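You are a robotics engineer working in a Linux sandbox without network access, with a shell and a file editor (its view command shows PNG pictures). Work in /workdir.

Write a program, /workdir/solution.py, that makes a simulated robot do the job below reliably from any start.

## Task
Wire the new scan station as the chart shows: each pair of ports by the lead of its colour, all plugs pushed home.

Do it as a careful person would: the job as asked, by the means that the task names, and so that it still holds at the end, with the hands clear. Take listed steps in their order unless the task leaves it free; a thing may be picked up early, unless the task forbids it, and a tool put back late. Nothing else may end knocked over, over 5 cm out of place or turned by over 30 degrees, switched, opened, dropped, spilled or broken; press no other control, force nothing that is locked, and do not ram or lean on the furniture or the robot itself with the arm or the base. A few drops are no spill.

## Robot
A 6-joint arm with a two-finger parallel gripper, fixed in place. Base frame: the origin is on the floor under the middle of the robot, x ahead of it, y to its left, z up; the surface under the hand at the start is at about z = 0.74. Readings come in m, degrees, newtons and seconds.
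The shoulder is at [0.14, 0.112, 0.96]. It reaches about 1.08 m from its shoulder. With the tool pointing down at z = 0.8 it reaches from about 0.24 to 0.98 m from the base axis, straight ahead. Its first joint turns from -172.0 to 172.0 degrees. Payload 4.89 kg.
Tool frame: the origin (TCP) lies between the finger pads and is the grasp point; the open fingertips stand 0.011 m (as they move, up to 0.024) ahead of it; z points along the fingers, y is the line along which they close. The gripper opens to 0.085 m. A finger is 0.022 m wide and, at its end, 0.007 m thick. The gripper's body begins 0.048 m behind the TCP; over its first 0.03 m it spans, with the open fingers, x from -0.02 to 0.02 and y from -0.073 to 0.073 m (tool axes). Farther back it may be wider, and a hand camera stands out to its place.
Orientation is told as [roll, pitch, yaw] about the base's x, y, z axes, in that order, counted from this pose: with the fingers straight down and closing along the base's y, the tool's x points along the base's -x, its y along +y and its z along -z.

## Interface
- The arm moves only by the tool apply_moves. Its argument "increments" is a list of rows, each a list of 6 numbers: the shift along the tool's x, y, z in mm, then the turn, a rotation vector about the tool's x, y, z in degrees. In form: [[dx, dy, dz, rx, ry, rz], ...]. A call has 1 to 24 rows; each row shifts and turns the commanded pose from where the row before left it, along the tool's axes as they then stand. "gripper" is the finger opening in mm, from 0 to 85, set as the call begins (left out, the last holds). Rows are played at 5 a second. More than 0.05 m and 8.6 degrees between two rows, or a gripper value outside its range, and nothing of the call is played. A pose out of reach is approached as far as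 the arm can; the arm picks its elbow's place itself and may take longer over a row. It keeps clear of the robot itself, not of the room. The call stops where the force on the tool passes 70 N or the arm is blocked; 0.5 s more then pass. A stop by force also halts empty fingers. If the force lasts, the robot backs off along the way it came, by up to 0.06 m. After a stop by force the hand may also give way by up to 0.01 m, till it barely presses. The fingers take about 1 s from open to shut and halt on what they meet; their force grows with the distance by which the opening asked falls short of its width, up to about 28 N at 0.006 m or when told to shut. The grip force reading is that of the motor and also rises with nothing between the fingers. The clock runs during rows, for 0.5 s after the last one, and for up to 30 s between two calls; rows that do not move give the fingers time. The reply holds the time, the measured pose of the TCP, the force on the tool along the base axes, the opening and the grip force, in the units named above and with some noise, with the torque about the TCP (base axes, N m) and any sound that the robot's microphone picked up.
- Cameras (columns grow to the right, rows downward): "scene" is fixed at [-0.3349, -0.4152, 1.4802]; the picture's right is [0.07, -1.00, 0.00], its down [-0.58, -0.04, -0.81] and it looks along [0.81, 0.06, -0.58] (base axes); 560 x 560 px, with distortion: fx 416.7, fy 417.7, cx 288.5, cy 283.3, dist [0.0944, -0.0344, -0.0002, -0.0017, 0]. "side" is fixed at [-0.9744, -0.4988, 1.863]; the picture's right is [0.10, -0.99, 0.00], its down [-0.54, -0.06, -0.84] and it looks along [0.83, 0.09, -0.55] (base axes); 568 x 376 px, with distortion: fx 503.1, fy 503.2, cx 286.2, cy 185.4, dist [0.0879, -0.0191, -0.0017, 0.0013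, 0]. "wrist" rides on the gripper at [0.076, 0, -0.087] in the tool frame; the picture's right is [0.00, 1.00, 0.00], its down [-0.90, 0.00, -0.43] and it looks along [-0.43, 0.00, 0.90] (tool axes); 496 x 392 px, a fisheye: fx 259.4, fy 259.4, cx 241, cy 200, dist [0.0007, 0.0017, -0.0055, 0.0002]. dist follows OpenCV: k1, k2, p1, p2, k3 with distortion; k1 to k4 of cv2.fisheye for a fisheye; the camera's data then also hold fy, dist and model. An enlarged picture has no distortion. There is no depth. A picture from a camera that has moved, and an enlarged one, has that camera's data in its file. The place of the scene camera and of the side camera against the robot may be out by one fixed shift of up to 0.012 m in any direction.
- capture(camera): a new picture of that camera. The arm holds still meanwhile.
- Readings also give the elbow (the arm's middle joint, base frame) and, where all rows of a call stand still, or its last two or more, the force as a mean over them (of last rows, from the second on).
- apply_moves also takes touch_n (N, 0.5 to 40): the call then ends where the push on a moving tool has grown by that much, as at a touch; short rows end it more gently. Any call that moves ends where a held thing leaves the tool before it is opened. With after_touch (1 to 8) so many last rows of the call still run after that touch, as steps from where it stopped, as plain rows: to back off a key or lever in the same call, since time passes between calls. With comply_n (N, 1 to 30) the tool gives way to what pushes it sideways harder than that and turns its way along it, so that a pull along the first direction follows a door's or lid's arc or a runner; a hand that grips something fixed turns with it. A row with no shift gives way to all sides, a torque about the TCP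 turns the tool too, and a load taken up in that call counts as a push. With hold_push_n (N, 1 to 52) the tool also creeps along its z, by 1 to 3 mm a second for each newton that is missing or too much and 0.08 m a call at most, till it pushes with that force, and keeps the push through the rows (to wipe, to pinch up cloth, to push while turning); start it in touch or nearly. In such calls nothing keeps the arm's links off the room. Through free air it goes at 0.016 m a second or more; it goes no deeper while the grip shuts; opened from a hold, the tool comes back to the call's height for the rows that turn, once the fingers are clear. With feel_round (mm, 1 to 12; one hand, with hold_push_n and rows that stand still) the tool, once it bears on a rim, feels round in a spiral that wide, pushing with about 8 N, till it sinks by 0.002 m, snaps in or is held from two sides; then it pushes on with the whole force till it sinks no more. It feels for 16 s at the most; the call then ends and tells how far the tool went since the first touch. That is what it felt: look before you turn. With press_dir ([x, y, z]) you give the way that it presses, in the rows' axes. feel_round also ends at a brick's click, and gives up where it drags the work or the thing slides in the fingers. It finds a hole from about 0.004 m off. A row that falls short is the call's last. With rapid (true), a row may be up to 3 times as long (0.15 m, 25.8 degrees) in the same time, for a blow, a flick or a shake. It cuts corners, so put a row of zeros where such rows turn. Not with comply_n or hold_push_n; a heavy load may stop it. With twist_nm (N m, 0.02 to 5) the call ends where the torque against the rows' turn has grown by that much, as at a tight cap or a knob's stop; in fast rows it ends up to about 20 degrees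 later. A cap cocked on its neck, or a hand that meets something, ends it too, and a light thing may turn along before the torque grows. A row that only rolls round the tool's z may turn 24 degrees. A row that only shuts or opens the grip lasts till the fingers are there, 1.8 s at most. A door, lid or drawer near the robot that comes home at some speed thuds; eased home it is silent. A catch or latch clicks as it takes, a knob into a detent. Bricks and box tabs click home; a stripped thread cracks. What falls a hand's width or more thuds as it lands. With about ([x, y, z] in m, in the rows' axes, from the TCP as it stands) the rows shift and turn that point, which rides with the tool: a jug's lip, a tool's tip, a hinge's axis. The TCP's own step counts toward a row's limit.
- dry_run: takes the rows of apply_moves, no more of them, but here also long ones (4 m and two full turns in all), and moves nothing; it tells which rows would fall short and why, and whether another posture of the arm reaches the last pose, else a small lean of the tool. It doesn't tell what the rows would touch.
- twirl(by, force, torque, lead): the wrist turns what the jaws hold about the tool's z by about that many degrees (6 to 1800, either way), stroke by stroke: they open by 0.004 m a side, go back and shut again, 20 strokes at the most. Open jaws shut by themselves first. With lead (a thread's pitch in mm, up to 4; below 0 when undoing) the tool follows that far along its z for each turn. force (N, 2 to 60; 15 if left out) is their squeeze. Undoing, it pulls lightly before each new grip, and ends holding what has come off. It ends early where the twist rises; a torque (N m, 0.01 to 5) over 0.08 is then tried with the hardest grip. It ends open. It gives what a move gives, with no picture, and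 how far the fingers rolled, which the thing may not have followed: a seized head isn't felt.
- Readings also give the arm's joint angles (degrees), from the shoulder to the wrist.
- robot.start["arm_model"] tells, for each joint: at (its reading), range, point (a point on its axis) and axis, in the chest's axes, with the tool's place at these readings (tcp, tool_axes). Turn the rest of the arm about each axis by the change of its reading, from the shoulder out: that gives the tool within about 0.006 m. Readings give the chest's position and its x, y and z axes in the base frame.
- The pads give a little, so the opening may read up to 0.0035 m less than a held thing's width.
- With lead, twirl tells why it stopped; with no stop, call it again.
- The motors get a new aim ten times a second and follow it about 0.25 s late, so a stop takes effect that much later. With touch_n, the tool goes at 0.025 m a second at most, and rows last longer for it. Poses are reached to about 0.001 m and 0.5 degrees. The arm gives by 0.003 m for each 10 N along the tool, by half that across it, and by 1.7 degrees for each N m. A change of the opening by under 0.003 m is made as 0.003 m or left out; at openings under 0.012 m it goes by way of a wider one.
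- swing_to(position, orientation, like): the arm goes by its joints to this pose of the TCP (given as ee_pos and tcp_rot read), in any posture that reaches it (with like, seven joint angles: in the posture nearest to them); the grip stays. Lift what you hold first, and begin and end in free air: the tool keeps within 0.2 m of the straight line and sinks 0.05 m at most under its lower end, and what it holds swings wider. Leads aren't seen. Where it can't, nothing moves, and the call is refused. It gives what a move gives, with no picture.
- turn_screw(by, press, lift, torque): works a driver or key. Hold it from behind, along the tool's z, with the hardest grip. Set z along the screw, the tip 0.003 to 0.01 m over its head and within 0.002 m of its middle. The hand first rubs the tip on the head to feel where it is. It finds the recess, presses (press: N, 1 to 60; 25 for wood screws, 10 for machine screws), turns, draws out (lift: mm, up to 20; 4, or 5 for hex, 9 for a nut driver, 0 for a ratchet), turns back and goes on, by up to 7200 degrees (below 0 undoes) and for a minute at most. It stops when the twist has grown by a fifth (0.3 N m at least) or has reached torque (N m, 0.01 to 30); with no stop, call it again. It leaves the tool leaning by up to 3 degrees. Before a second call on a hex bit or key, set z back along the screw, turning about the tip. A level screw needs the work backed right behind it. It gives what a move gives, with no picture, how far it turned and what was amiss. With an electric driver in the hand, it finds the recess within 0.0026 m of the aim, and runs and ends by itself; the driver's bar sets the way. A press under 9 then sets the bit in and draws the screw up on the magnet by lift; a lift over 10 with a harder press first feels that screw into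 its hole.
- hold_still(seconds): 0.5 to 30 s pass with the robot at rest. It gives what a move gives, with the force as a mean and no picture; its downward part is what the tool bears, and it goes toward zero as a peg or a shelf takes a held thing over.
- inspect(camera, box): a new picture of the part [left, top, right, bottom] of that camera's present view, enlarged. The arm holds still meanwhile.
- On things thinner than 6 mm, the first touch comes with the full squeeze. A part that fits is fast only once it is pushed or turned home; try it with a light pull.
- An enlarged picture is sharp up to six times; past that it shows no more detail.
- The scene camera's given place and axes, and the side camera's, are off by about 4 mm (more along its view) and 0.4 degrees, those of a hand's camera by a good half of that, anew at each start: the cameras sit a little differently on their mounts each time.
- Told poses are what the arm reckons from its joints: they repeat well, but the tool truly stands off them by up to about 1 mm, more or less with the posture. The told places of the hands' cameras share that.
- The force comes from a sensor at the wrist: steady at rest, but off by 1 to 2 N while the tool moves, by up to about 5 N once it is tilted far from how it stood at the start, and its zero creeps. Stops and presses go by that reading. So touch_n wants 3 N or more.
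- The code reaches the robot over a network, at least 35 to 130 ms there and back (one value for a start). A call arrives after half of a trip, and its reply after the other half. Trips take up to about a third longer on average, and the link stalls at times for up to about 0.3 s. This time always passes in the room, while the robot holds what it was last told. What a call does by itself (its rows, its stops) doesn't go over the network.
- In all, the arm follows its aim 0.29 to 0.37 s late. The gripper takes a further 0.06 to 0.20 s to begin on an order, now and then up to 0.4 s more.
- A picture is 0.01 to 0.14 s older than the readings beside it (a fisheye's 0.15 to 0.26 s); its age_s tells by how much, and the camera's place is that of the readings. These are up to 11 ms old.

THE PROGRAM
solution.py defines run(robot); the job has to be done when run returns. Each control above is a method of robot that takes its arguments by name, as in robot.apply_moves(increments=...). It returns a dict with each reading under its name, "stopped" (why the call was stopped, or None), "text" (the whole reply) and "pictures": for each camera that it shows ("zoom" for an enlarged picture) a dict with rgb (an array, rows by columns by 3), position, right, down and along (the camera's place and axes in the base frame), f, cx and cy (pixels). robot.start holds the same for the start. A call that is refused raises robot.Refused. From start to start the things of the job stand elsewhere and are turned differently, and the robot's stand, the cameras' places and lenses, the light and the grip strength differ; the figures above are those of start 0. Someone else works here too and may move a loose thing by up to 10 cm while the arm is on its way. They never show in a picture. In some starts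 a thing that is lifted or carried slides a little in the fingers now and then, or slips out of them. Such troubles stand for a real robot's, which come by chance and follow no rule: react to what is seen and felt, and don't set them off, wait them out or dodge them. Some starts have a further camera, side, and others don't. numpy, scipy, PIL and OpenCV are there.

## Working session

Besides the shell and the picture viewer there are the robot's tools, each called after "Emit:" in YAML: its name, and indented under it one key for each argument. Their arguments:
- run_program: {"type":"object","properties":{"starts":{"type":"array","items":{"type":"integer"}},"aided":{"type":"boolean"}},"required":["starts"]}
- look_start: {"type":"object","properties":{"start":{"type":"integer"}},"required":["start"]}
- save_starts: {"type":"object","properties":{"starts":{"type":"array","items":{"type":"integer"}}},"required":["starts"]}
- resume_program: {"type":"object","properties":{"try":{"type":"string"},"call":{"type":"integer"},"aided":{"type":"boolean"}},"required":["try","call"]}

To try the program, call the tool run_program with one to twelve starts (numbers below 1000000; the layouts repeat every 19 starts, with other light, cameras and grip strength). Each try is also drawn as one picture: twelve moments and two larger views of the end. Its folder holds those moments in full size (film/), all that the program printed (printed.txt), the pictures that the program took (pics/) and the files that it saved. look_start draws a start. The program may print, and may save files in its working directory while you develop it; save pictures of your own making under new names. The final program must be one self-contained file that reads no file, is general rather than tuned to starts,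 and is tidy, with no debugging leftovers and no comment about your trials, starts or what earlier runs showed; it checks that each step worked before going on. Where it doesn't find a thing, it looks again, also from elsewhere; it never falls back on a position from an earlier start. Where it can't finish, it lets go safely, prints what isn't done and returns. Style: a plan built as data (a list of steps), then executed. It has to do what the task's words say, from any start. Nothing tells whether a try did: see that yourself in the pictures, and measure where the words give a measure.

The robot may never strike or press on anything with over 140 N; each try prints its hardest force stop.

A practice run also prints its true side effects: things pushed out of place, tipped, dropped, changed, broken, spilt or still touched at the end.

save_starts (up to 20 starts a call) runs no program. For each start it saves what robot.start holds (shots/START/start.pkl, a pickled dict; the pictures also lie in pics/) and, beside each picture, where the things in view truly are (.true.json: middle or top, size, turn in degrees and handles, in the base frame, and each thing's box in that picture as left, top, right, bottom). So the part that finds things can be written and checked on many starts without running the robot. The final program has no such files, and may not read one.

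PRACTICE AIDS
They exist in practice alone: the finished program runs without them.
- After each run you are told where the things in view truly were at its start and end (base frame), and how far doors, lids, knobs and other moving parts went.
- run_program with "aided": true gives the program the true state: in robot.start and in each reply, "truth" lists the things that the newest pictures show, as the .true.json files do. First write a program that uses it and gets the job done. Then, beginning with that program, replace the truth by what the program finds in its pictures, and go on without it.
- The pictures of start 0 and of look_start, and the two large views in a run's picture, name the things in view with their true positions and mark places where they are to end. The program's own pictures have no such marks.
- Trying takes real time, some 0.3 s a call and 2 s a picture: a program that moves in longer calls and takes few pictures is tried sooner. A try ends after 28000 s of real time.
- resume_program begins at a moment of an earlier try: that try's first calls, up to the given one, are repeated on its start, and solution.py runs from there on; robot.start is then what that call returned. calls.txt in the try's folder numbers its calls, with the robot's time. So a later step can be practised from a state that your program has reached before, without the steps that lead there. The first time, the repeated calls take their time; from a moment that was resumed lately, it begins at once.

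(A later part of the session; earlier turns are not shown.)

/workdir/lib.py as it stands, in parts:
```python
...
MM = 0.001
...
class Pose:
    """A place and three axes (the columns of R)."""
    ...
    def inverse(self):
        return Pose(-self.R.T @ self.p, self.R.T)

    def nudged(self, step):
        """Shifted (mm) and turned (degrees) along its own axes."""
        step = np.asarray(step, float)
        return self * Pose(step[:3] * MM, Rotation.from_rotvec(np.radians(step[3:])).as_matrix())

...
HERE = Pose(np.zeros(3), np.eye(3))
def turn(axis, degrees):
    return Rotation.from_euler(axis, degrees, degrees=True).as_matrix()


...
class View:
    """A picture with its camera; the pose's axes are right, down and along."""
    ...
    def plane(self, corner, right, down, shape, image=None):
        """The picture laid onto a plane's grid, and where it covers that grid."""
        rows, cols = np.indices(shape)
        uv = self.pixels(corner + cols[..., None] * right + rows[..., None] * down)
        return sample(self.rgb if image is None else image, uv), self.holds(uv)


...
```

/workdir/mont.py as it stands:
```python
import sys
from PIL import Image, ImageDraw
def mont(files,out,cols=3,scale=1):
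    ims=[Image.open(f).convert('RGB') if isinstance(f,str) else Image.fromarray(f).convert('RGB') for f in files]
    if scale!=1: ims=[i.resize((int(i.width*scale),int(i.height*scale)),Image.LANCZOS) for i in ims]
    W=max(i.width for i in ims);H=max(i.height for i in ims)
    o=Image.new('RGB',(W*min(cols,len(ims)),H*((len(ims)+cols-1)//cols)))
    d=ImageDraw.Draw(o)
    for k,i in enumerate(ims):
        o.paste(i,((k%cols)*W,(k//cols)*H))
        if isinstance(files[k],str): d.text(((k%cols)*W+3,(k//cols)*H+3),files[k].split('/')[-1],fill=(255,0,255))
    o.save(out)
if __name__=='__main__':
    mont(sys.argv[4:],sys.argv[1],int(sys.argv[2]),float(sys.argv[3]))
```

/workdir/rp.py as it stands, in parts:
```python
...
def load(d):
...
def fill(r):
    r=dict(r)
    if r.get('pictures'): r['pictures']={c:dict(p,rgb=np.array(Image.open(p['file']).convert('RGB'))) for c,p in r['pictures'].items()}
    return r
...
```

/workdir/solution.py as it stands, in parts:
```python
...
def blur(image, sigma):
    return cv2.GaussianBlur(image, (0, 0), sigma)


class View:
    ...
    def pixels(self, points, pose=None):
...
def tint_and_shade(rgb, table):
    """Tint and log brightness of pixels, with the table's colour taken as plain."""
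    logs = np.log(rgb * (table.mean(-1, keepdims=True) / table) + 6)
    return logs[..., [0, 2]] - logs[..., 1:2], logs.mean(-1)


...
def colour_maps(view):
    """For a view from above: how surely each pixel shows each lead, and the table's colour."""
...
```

View /workdir/runs/008_start0/film.png

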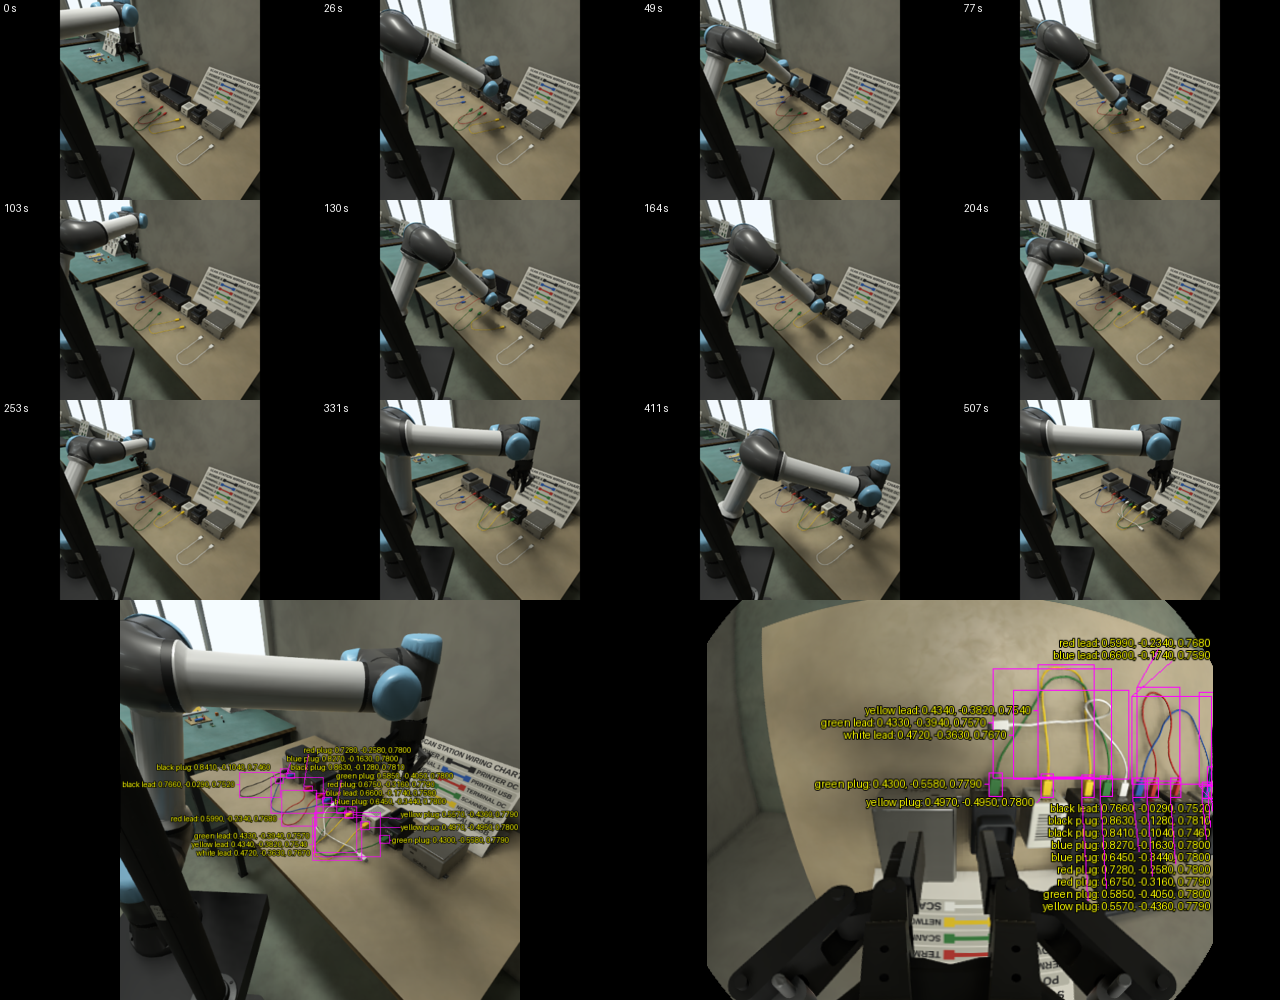

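```bash
cd /workdir && ls runs/008_start0; python3 - <<'EOF'
import rp
for d in ('runs/008_start0','runs/008_start14'):
    log=rp.load(d)
    for i,(n,kw,r) in enumerate(log):
        h=[l for l in r['text'].splitlines() if l.startswith('heard')]
        if h or r.get('stopped'): print(i,n,h,r.get('stopped'),r['ft_force'])
    print(log[43][2].keys())
EOF
sed -n 1,400p runs/008_start14/printed.txt | cut -c1-120 | grep -n -A45 "== blue" | head -120
```

```text
calls.txt
film
film.png
fits0.png
fits1.png
fits2.png
log.json
pics
printed.txt
solution.py
43 apply_moves ['heard: snap'] None [-10.7, 9.7, 1.9]
64 apply_moves ['heard: snap'] None [-7.1, 6.9, 0.1]
91 apply_moves ['heard: snap'] None [-11.1, 10.5, 3.2]
113 apply_moves ['heard: snap'] None [-10.1, 10.6, 1.1]
141 apply_moves ['heard: snap'] None [-13.1, 11.3, -0.9]
196 apply_moves ['heard: snap'] None [-10.7, 10.0, 3.9]
206 apply_moves [] stopped in row 7: the force on the tool changed by as much as was asked; the commanded pose now lies on the row's line, as far along as the tool got [0.0, -1.4, 3.0]
216 apply_moves ['heard: snap'] None [-5.1, 5.1, 2.5]
244 apply_moves ['heard: snap'] None [-8.5, 9.2, 1.2]
264 apply_moves ['heard: snap'] None [-10.7, 13.4, 3.2]
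309 apply_moves ['heard: snap'] None [-18.0, 20.0, 5.1]
319 apply_moves ['heard: pop'] None [0.1, -0.1, 1.9]
328 apply_moves ['heard: snap'] None [-16.6, 15.3, -1.9]
dict_keys(['stopped', 'text', 'time', 'ee_pos', 'tcp_rot', 'ft_force', 'mean force', 'wrist_torque', 'gripper_width', 'grasp_force', 'joint angles', 'elbow', "joints allow a turn about the tool's z of", 'chest position', 'chest axes', 'heard', 'pictures'])
43 apply_moves ['heard: snap'] None [-8.9, 8.1, 2.3]
77 apply_moves ['heard: snap'] None [6.7, -6.0, -1.4]
100 apply_moves ['heard: snap'] None [-6.7, 5.3, 2.0]
122 apply_moves ['heard: snap'] None [-5.4, 6.1, -0.8]
160 apply_moves ['heard: snap'] None [-13.6, 8.5, 2.4]
181 apply_moves ['heard: snap'] None [-8.8, 4.8, -1.3]
208 apply_moves ['heard: snap'] None [-11.7, 12.1, 1.9]
228 apply_moves ['heard: snap'] None [-12.6, 12.8, 1.1]
244 apply_moves [] stopped in row 6: the force on the tool changed by as much as was asked; the commanded pose now lies on the row's line, as far along as the tool got [1.2, 0.5, 3.0]
259 apply_moves [] stopped in row 6: the force on the tool changed by as much as was asked; the commanded pose now lies on the row's line, as far along as the tool got [-0.9, 0.1, 3.2]
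285 apply_moves ['heard: snap'] None [-11.0, 10.2, 1.1]
349 apply_moves ['heard: snap'] None [-9.1, 12.0, 1.7]
369 apply_moves ['heard: snap'] None [-10.3, 11.1, 3.4]
dict_keys(['stopped', 'text', 'time', 'ee_pos', 'tcp_rot', 'ft_force', 'mean force', 'wrist_torque', 'gripper_width', 'grasp_force', 'joint angles', 'elbow', "joints allow a turn about the tool's z of", 'chest position', 'chest axes', 'heard', 'pictures'])
145:[c238 t366] == blue PRINTER USB [-227.  -116.     5.5] 90.0
146-[c240 t368]  spots blue [0.76]
147-[c240 t368]  above [-147.33 -111.63    4.87] [95.8 -2.6  3.6] [0.75] moved [79.67  4.37 -0.63]
148-[c242 t371]  close [-147.41 -111.65    5.19] [95.6 -2.   3.5] [0.75 0.97]
149-[c244 t374]  landed False [-1.11 -0.38  2.63] [-1.41  0.99  2.  ]
150-[c246 t377] TROUBLE a finger landed on something
151-[c252 t386]  spots blue [0.92, 0.87]
152:[c252 t386] == blue PRINTER USB [-227.  -116.     5.5] 90.0
153-[c254 t390]  spots blue [0.89]
154-[c254 t390]  above [-147.06 -111.34    4.32] [95.2 -1.7 -1.6] [0.73] moved [79.94  4.66 -1.18]
155-[c256 t393]  close [-147.04 -111.32    4.56] [95.  -1.7 -3. ] [0.74 0.93]
156-[c259 t398]  landed False [-0.55 -0.2   3.19] [ 0.71 -0.71  2.3 ]
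157-[c261 t401] TROUBLE a finger landed on something
158-[c267 t409]  spots blue [0.93, 0.87]
159:[c267 t409] == blue PRINTER USB [-227.  -116.     5.5] 90.0
160-[c269 t414]  spots blue [0.89, 0.46]
161-[c269 t414]  above [-146.81 -111.44    4.41] [95.4 -1.9 -0.3] [0.78] moved [80.19  4.56 -1.09]
162-[c271 t416]  close [-147.05 -111.68    5.05] [95.   0.6 -1.3] [0.77 0.99]
163-[c274 t421]  landed True [0.02 0.18 2.09] [ 0.14 -0.71  4.8 ]
164-[c275 t423]  grip 18.0 [-1.87 -0.8  25.34]
165-[c277 t425]  held [0.67 0.43 0.18] [-0.5 -0.8 -0.3] [1.] tip [-0.3   0.64  0.49]
166-[c279 t428]  held [-0.38 -0.21  0.  ] [ 0.7  0.4 -0. ] [1.] tip [-0.05 -0.39 -0.16]
167-[c279 t428]  port True [-0.04  0.   -0.2 ]
168-[c282 t433]  at [-0.8  -3.44 -0.14]
169-[c283 t435]  push [-0.31  2.69 -0.45] [ 0.29 -6.08 -1.7 ] False
170-[c284 t437]  push [-0.54  5.33 -0.46] [  0.01 -13.29   0.  ] False
171-[c285 t439]  push [-0.45  9.61 -0.31] [  0.71 -14.99   0.4 ] True
172-[c286 t440]  push [-0.51  9.62 -0.43] [  5.04 -30.9    2.5 ] True
173-[c287 t442]  ease [-0.17  8.67 -0.53] [-1.84  7.49 -3.8 ]
174:[c289 t446] == blue TERMINAL 1 [-146.  -112.     5.5] 90.0
175-[c291 t449]  spots blue [0.7]
176-[c291 t449]  above [-241.43 -104.91    4.56] [66.5 -0.4  2.2] [0.89] moved [-95.43   7.09  -0.94]
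177-[c293 t452]  close [-241.25 -104.99    5.21] [66.4 -1.  -2. ] [0.91 0.83]
178-[c295 t455]  landed True [-0.25 -0.14  2.13] [-1.56 -0.28  5.  ]
179-[c296 t457]  grip 18.0 [-1.55 -1.07 25.56]
180-[c298 t459]  held [3.3  0.45 1.26] [-0.2 -3.4 -0.3] [0.85] tip [0.94 3.11 2.65]
181-[c300 t463]  held [1.18 0.33 0.52] [-0.4 -0.7  0.1] [0.22] tip [-0.14  1.18  0.79]
182-[c300 t463]  port True [-0.15  0.   -0.47]
183-[c303 t467]  at [ 0.84 -3.56  0.42]
184-[c304 t470]  push [0.54 1.3  0.59] [ 0.36 -8.27  1.3 ] False
185-[c305 t471]  ease [0.41 1.39 0.82] [-0.14 -0.71 -0.1 ]
186-[c307 t473]  held [0.48 0.1  0.23] [-0.3 -0.1  0.2] [0.26] tip [0.01 0.48 0.28]
187-[c307 t473]  port True [-0.32  0.   -0.22]
188-[c308 t474]  at [-0.05 -3.05 -0.12]
189-[c309 t476]  push [-0.27  1.88  0.05] [ 0.5  -9.69  1.6 ] False
190-[c310 t478]  push [-0.56  2.79 -2.15] [  0.58 -21.07   1.5 ] False
191-[c311 t480]  push [-0.75  5.12 -4.73] [ -0.06 -26.8   -1.9 ] False
192-[c312 t482]  push [-0.91  6.67 -5.85] [  0.51 -29.06  -3.9 ] False
193-[c313 t484]  ease [-0.12  4.94  0.58] [-0.28  0.57 -0.9 ]
194-[c315 t485]  held [-1.54 -0.1  -0.51] [-0.   0.8  0.1] [0.46] tip [ 0.12 -1.54 -0.85]
195-[c315 t485]  port True [-0.4   0.   -0.18]
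196-[c318 t490]  at [-0.61 -3.47 -0.04]
197-[c319 t492]  push [-0.33  4.59 -0.54] [-0.14 -0.57 -0.8 ] False
198-[c320 t494]  push [-0.47  5.84 -1.36] [ -0.35 -11.1    1.  ] False
199-[c321 t495]  push [-0.3   6.82 -3.05] [  0.08 -23.26   0.9 ] False
200-[c322 t497]  push [-0.52  9.07 -4.86] [  1.08 -28.35  -1.3 ] False
201-[c323 t499]  ease [-0.49  6.08 -0.94] [-0.57 -0.14 -0.8 ]
202-[c326 t504] TROUBLE the blue plug does not go into TERMINAL 1
203-[c332 t513]  spots white [0.97, 0.96]
204-[c332 t513] == white SCALE USB [410.  -40.    5.5] 105.0
205-[c334 t515]  spots white [0.97, 0.92]
206-[c334 t515]  above [411.09 -39.5    4.67] [105.7  -6.8   0.9] [0.97] moved [ 1.09  0.5  -0.83]
207-[c336 t518]  close [411.1  -39.96   5.74] [105.3   0.6  -0.3] [0.99 0.69]
208-[c338 t522]  landed True [ 0.11  0.41 -0.08] [ 0.35 -0.07  0.1 ]
209-[c339 t524]  grip 18.0 [-2.51  0.12 22.41]
210-[c341 t526]  held [-0.21  0.05 -0.28] [-0.2 -0.3  0.1] [0.46] tip [ 0.08 -0.19 -0.14]
211-[c343 t528]  held [0.04 0.17 0.06] [ 0.2 -0.1 -0.1] [0.78] tip [-0.24  0.04  0.1 ]
212-[c343 t528]  port True [-0.01  0.    0.28]
213-[c346 t532]  at [-0.05 -3.48 -0.23]
214-[c347 t534]  push [ 0.02  2.24 -0.14] [-0.49 -5.3  -0.5 ] False
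215-[c348 t536]  push [ 0.1   4.91 -0.34] [ -1.69 -14.57   1.  ] False
216-[c349 t538]  push [ 0.38  9.23 -0.44] [ -2.04 -15.49   1.4 ] True
217-[c350 t540]  push [ 0.33  9.2  -0.55] [ -3.1  -31.68   2.9 ] True
218-[c351 t542]  ease [-0.09  8.23 -0.27] [ 0.77  7.57 -1.9 ]
219-[c353 t546] == white TERMINAL 2 [334.  -61.    5.5] 105.0
```

View /workdir/runs/008_start0/fits0.png

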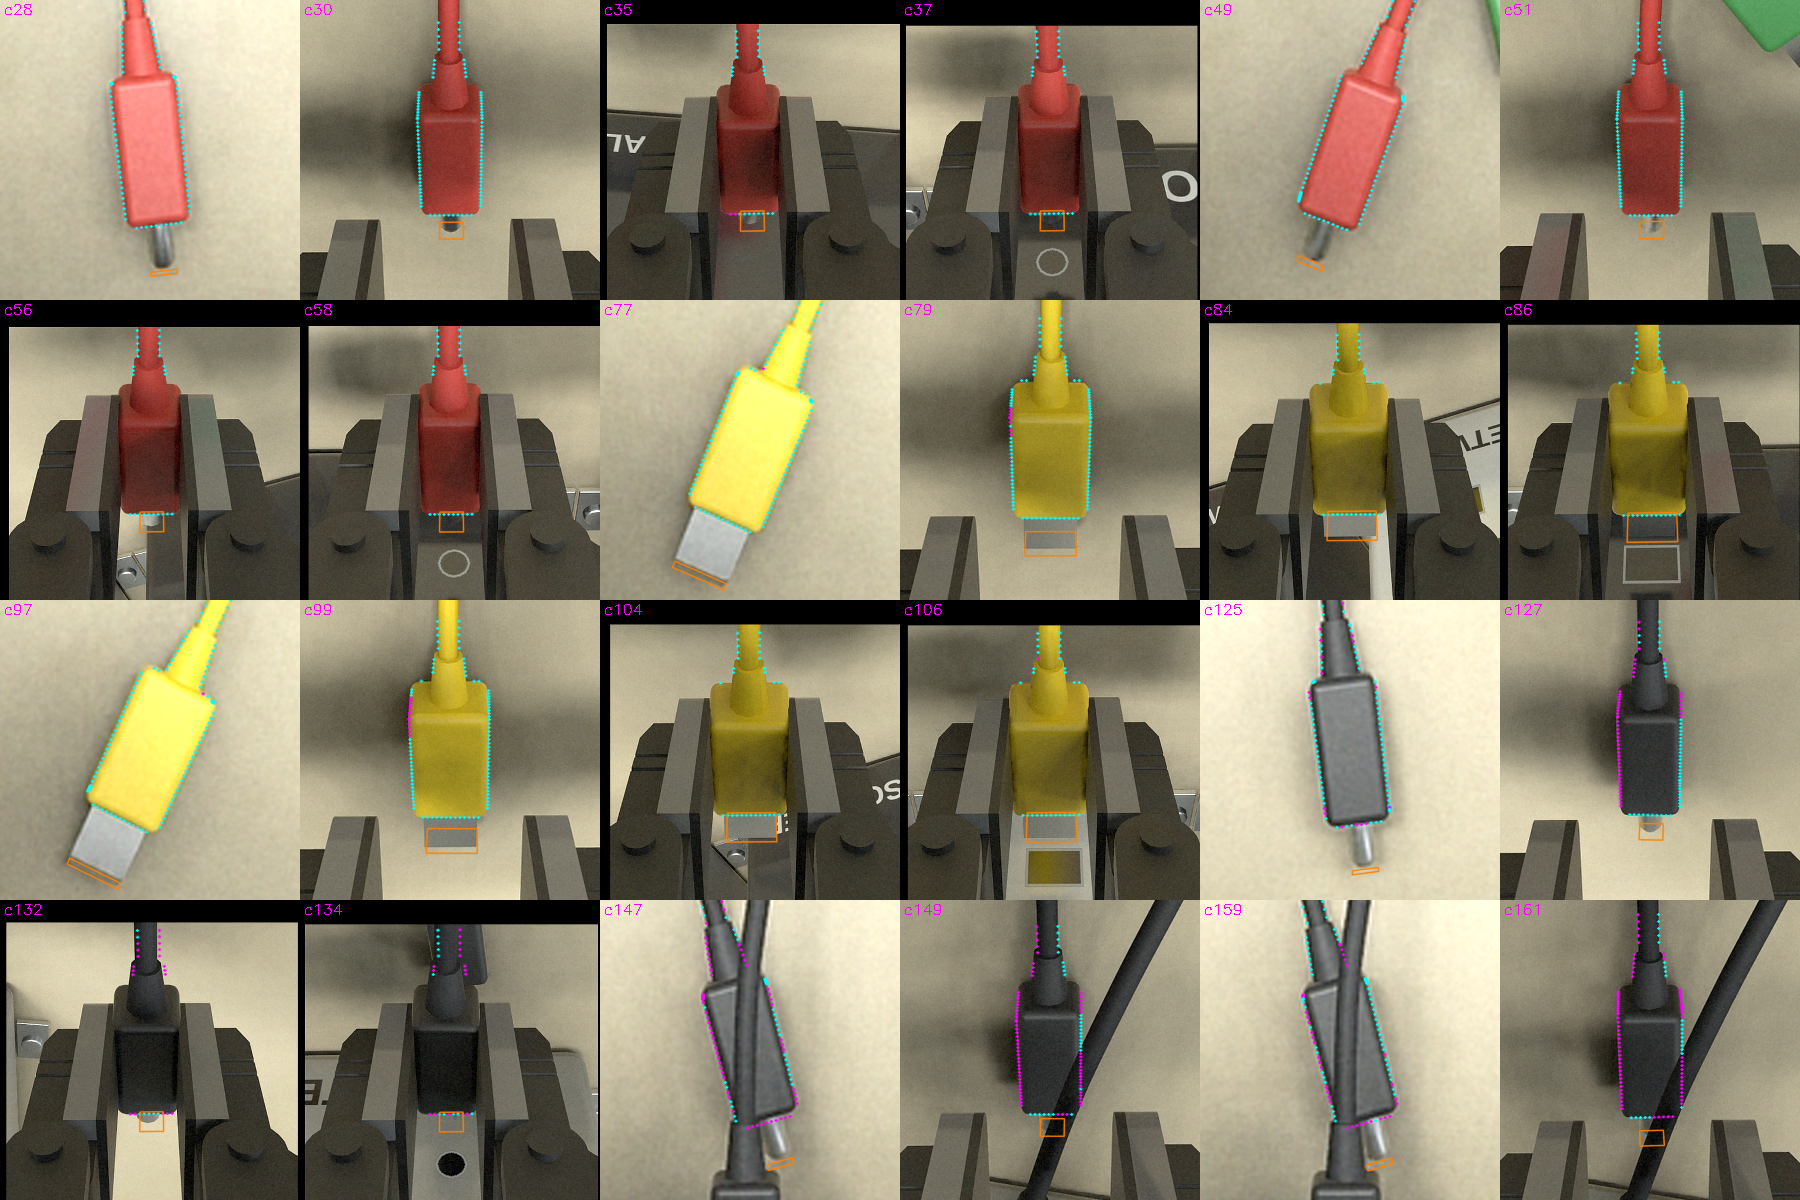

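View /workdir/runs/008_start0/fits1.png

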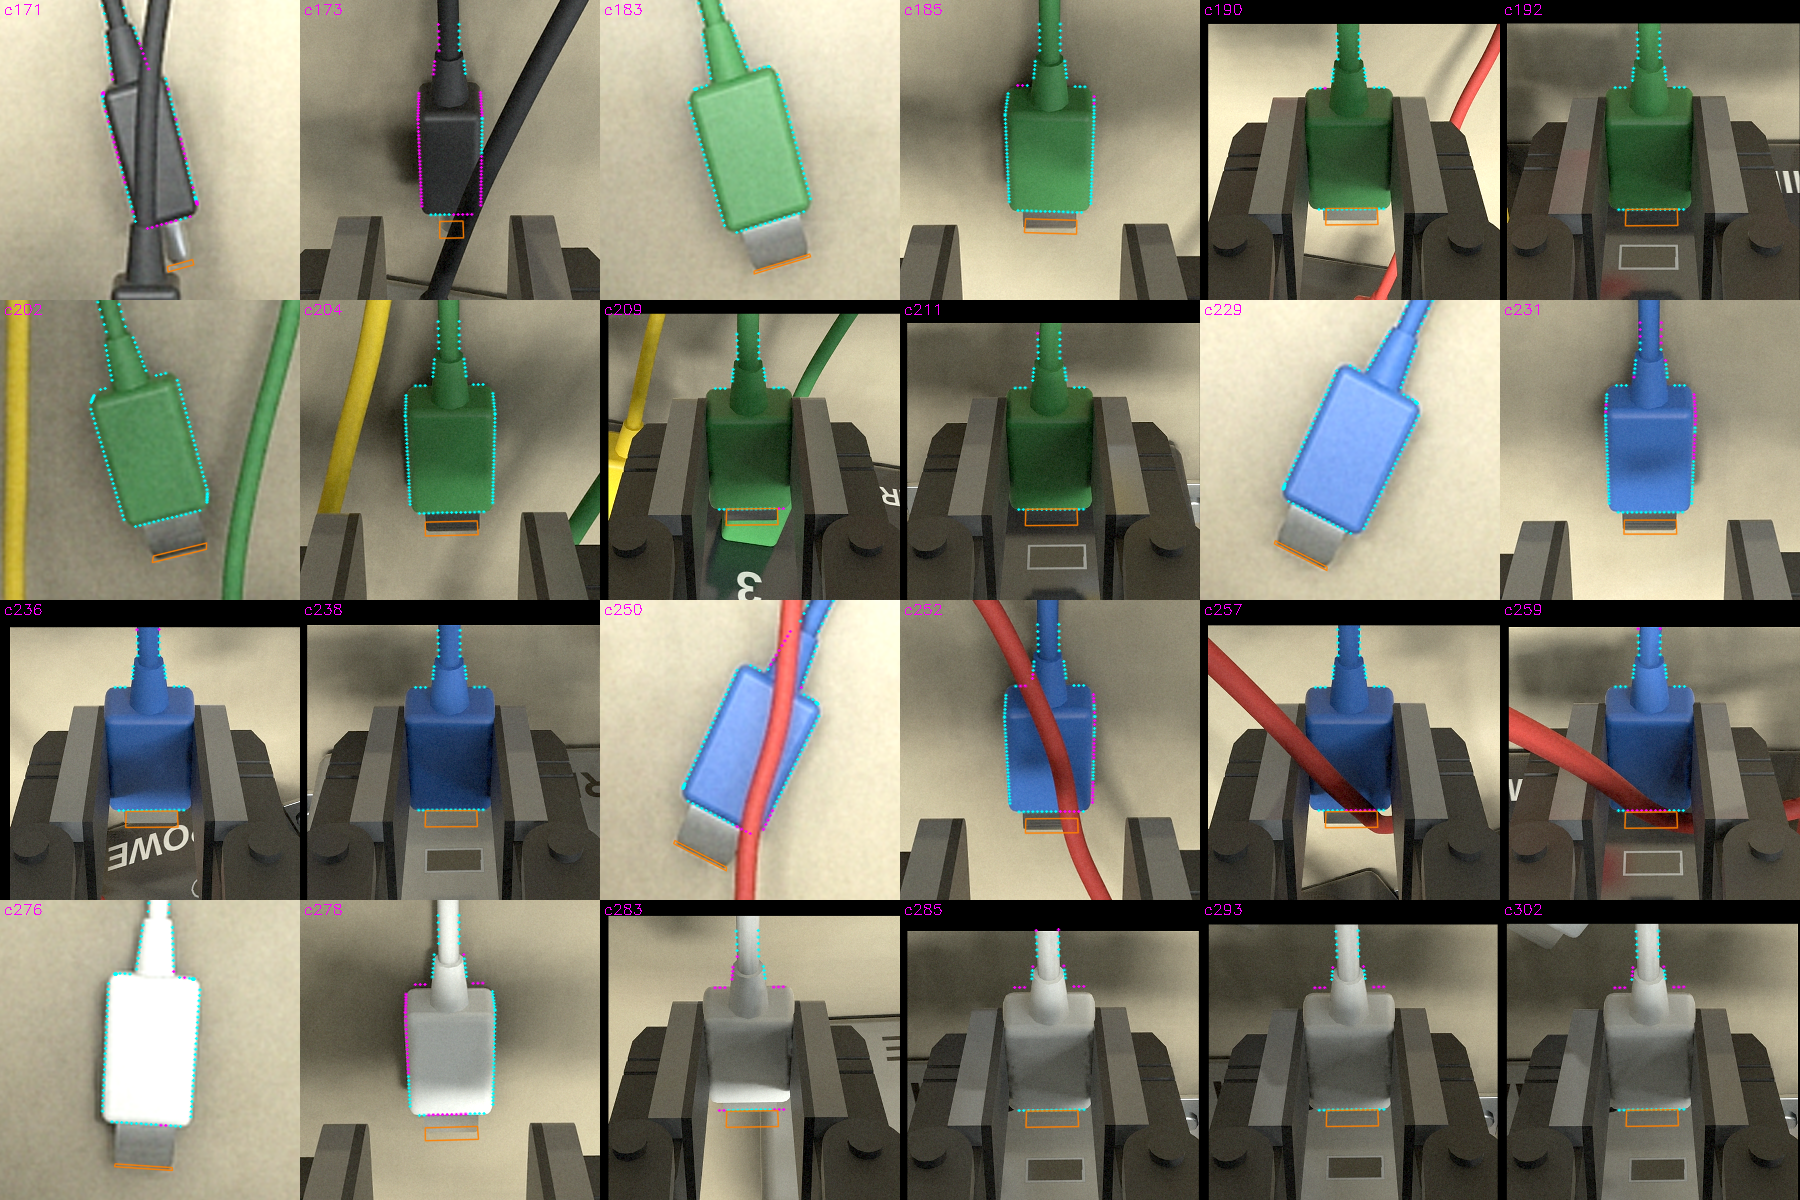

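View /workdir/runs/008_start14/fits1.png

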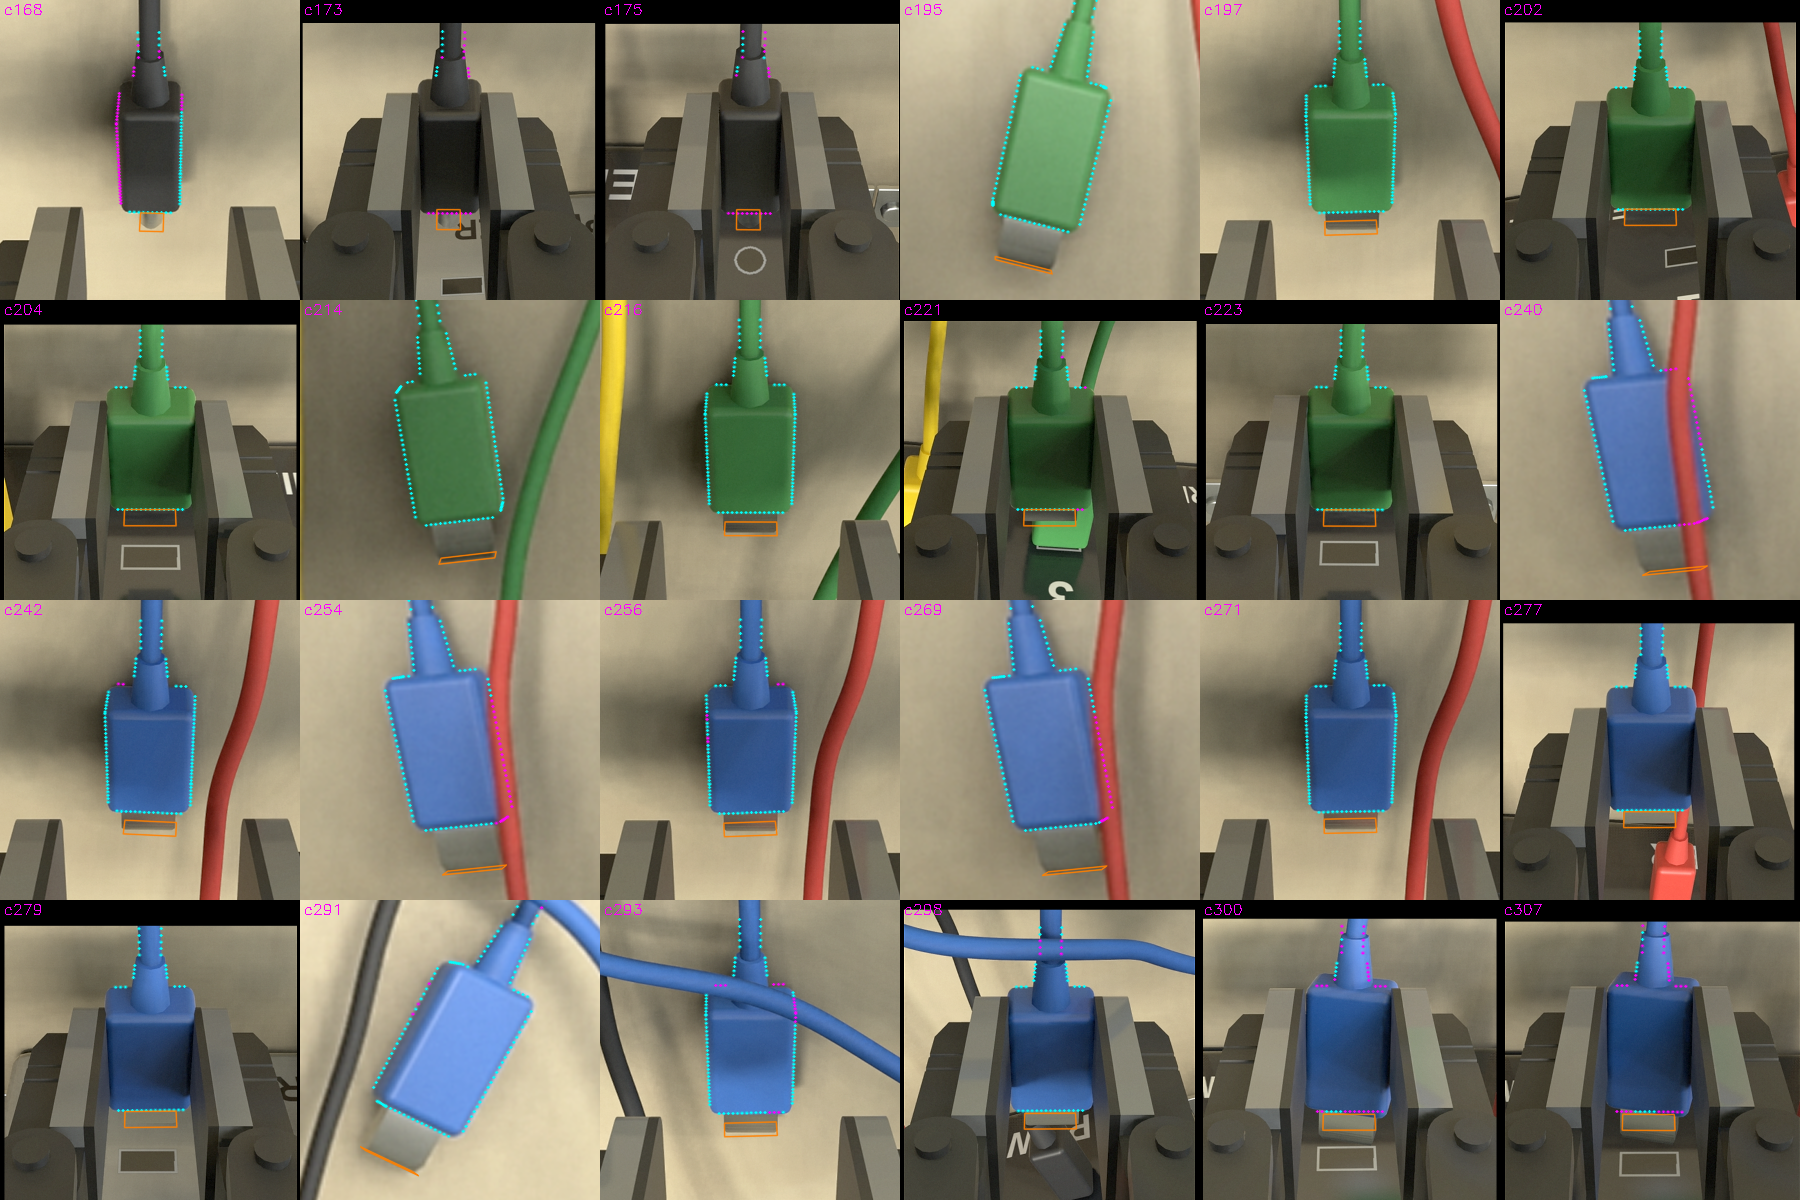

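```bash
cd /workdir && cat > sv.py <<'EOF'
"""orthophoto of each survey of a run: python3 sv.py RUN [out]"""
import sys,rp,re,numpy as np,cv2
from lib import *
from mont import mont
def frame(d):
    m=re.search(r'station \[(.*?)\] (\S+) fix \[(.*?)\](?: \[(.*?)\] rot)?',open(d+'/printed.txt').read())
    st=Pose(np.array(m[1].split(),float)*MM,turn('z',float(m[2]))); fix=HERE.nudged([*map(float,m[3].split()),*(map(float,m[4].split()) if m[4] else (0,0,0))])
    return st,fix
def views(d):
    st,fix=frame(d); log=rp.load(d); out={}
    for i,(n,kw,r) in enumerate(log):
        if i and r.get('pictures'):
            p=list(r['pictures'].values())[0]
            if p['file']: out[i]=(p,st.inverse()*View(dict(p,rgb=np.zeros((2,2,3)))).pose*fix)
    return out
def view(e): return View(rp.fill({'pictures':{'a':e[0]}})['pictures']['a'],e[1])
def ortho(V,h=0.009):
    shape=(400,1180); corner=np.array([-.56,-.37,h]); im=np.zeros((*shape,3),np.float32); best=np.full(shape,9.0); X=corner[0]+np.arange(shape[1])*MM
    for v in V:
        a,ok=v.plane(corner,np.array([MM,0,0]),np.array([0,MM,0]),shape); d=np.where(ok,abs(X-v.pose.p[0]),9); t=d<best; im[t]=a[t]; best=np.minimum(best,d)
    return np.clip(im[::-1]*1.3,0,255).astype(np.uint8).copy()
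def surveys(d):
    A=views(d); S=[i for i,e in A.items() if 0.42<e[1].p[2]<0.47 and 'zoom' in e[0]['file'] and abs(e[1].R[2,2])>0.9]
    G=[]
    for i in S:
        if G and i-G[-1][-1]<=3 and len(G[-1])<3: G[-1].append(i)
        else: G.append([i])
    return A,G
if __name__=='__main__':
    d=sys.argv[1]; A,G=surveys(d); ims=[]
    sel=[int(x) for x in sys.argv[2].split(',')] if len(sys.argv)>2 else range(len(G))
    for g in [G[k] for k in sel]:
        im=ortho([view(A[i]) for i in g]); cv2.putText(im,f'c{g[-1]}',(5,390),0,0.9,(255,0,255),2); ims.append(im)
    print(G); mont(ims,'tmp/sv.png',2,0.8)
EOF
python3 sv.py runs/008_start14
```

```text
[[22, 24, 26], [83, 85], [129, 131, 133], [141, 143, 145], [189, 191, 193], [234, 236, 238], [248, 250, 252], [263, 265, 267], [328, 330, 332], [375, 377, 379]]
```

View /workdir/tmp/sv.png

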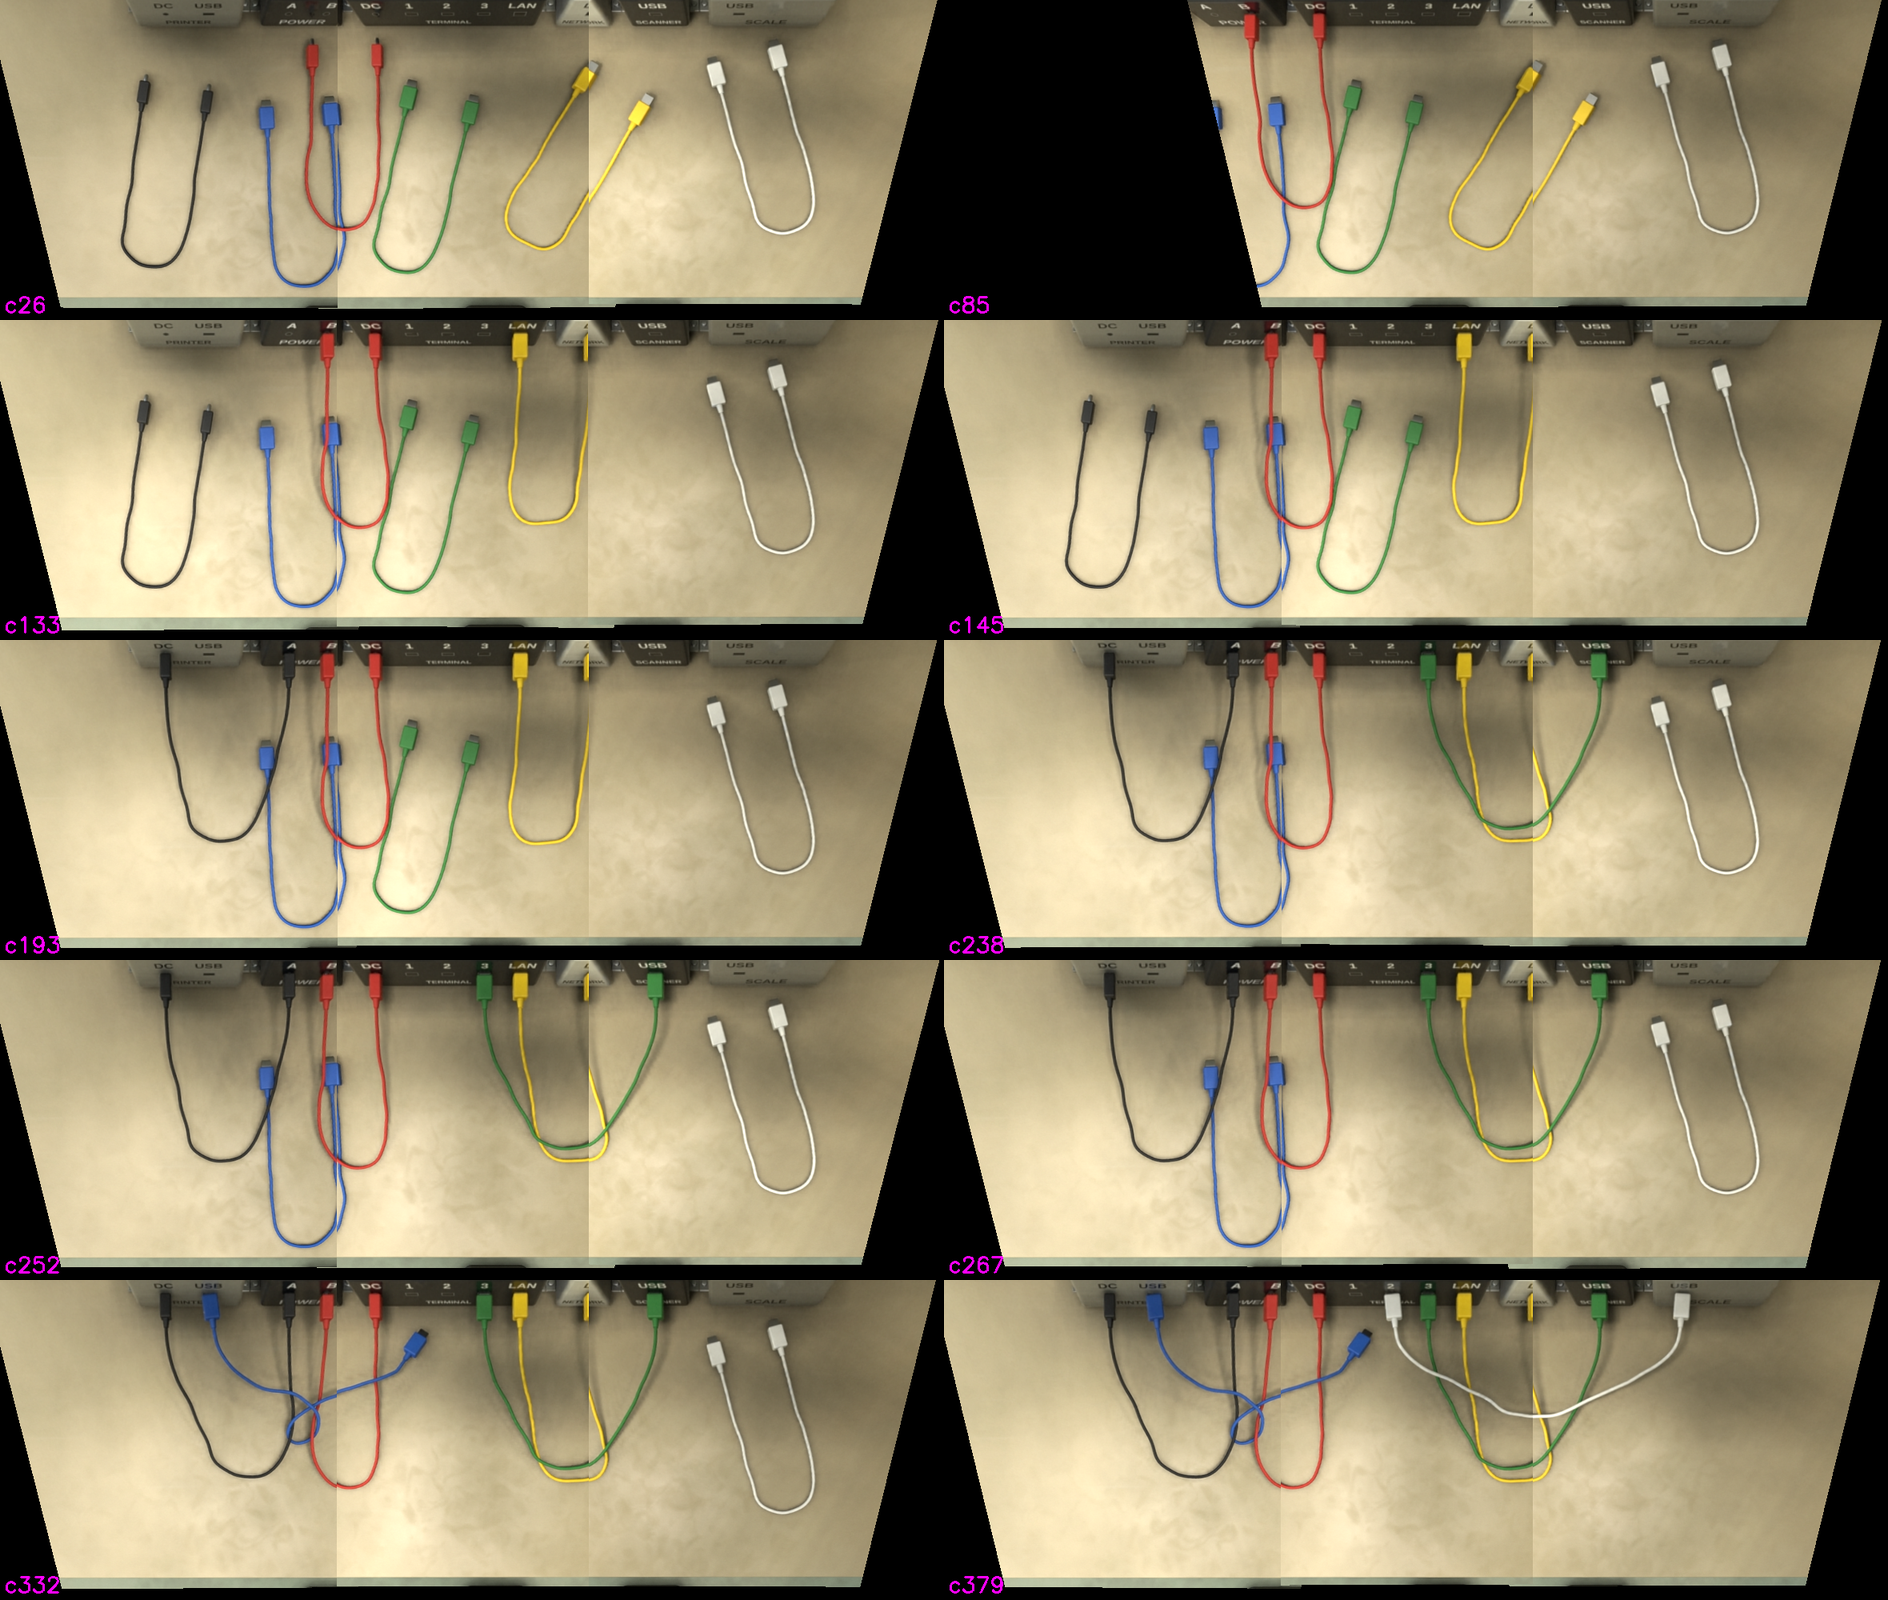

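```bash
cd /workdir && ls -ld --time-style=full-iso runs/008*/ runs/008*/pics runs/008*/solution.py runs/008*/printed.txt | awk '{print $7,$9}'; cat > t7.py <<'EOF'
from sv import *
ims=[]
for d,cs in [('runs/008_start14',[240,254,168,175,336,343]),('runs/008_start0',[127,134,278,283,285,229])]:
    A=views(d)
    for c in cs:
        v=view(A[c]); L=np.log(blur(v.rgb,1.5)+6); ch=L[...,0]-L[...,2]
        ims.append(np.clip(255*(v.rgb*1.4/255)**.7,0,255).astype(np.uint8))
        ims.append(cv2.applyColorMap(np.clip((ch+0.3)/0.9*255,0,255).astype(np.uint8),cv2.COLORMAP_TURBO)[...,::-1].copy())
mont(ims,'tmp/a.png',6,0.62)
A=views('runs/008_start14'); v=view(A[240]); m,t=colour_maps(v); uv=v.pixels([-.227,-.116,.011]).astype(int); print(uv, v.rgb[uv[1],uv[0]], t[uv[1],uv[0]], tint_and_shade(blur(v.rgb,.8),t)[0][uv[1],uv[0]], m[uv[1],uv[0]])
EOF
python3 t7.py
```

```text
21:37:00.552136217 runs/008_start0/
21:36:46.966120104 runs/008_start0/pics
21:36:47.192135729 runs/008_start0/printed.txt
21:30:01.392503888 runs/008_start0/solution.py
21:38:33.788139625 runs/008_start14/
21:38:17.970115449 runs/008_start14/pics
21:38:18.216139056 runs/008_start14/printed.txt
21:30:00.823900072 runs/008_start14/solution.py
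[248 298] [ 58.  82. 136.] [65. 83. 91.] [-0.09907866  0.39678144] [0.         0.15391093 0.         0.         0.         0.        ]
```

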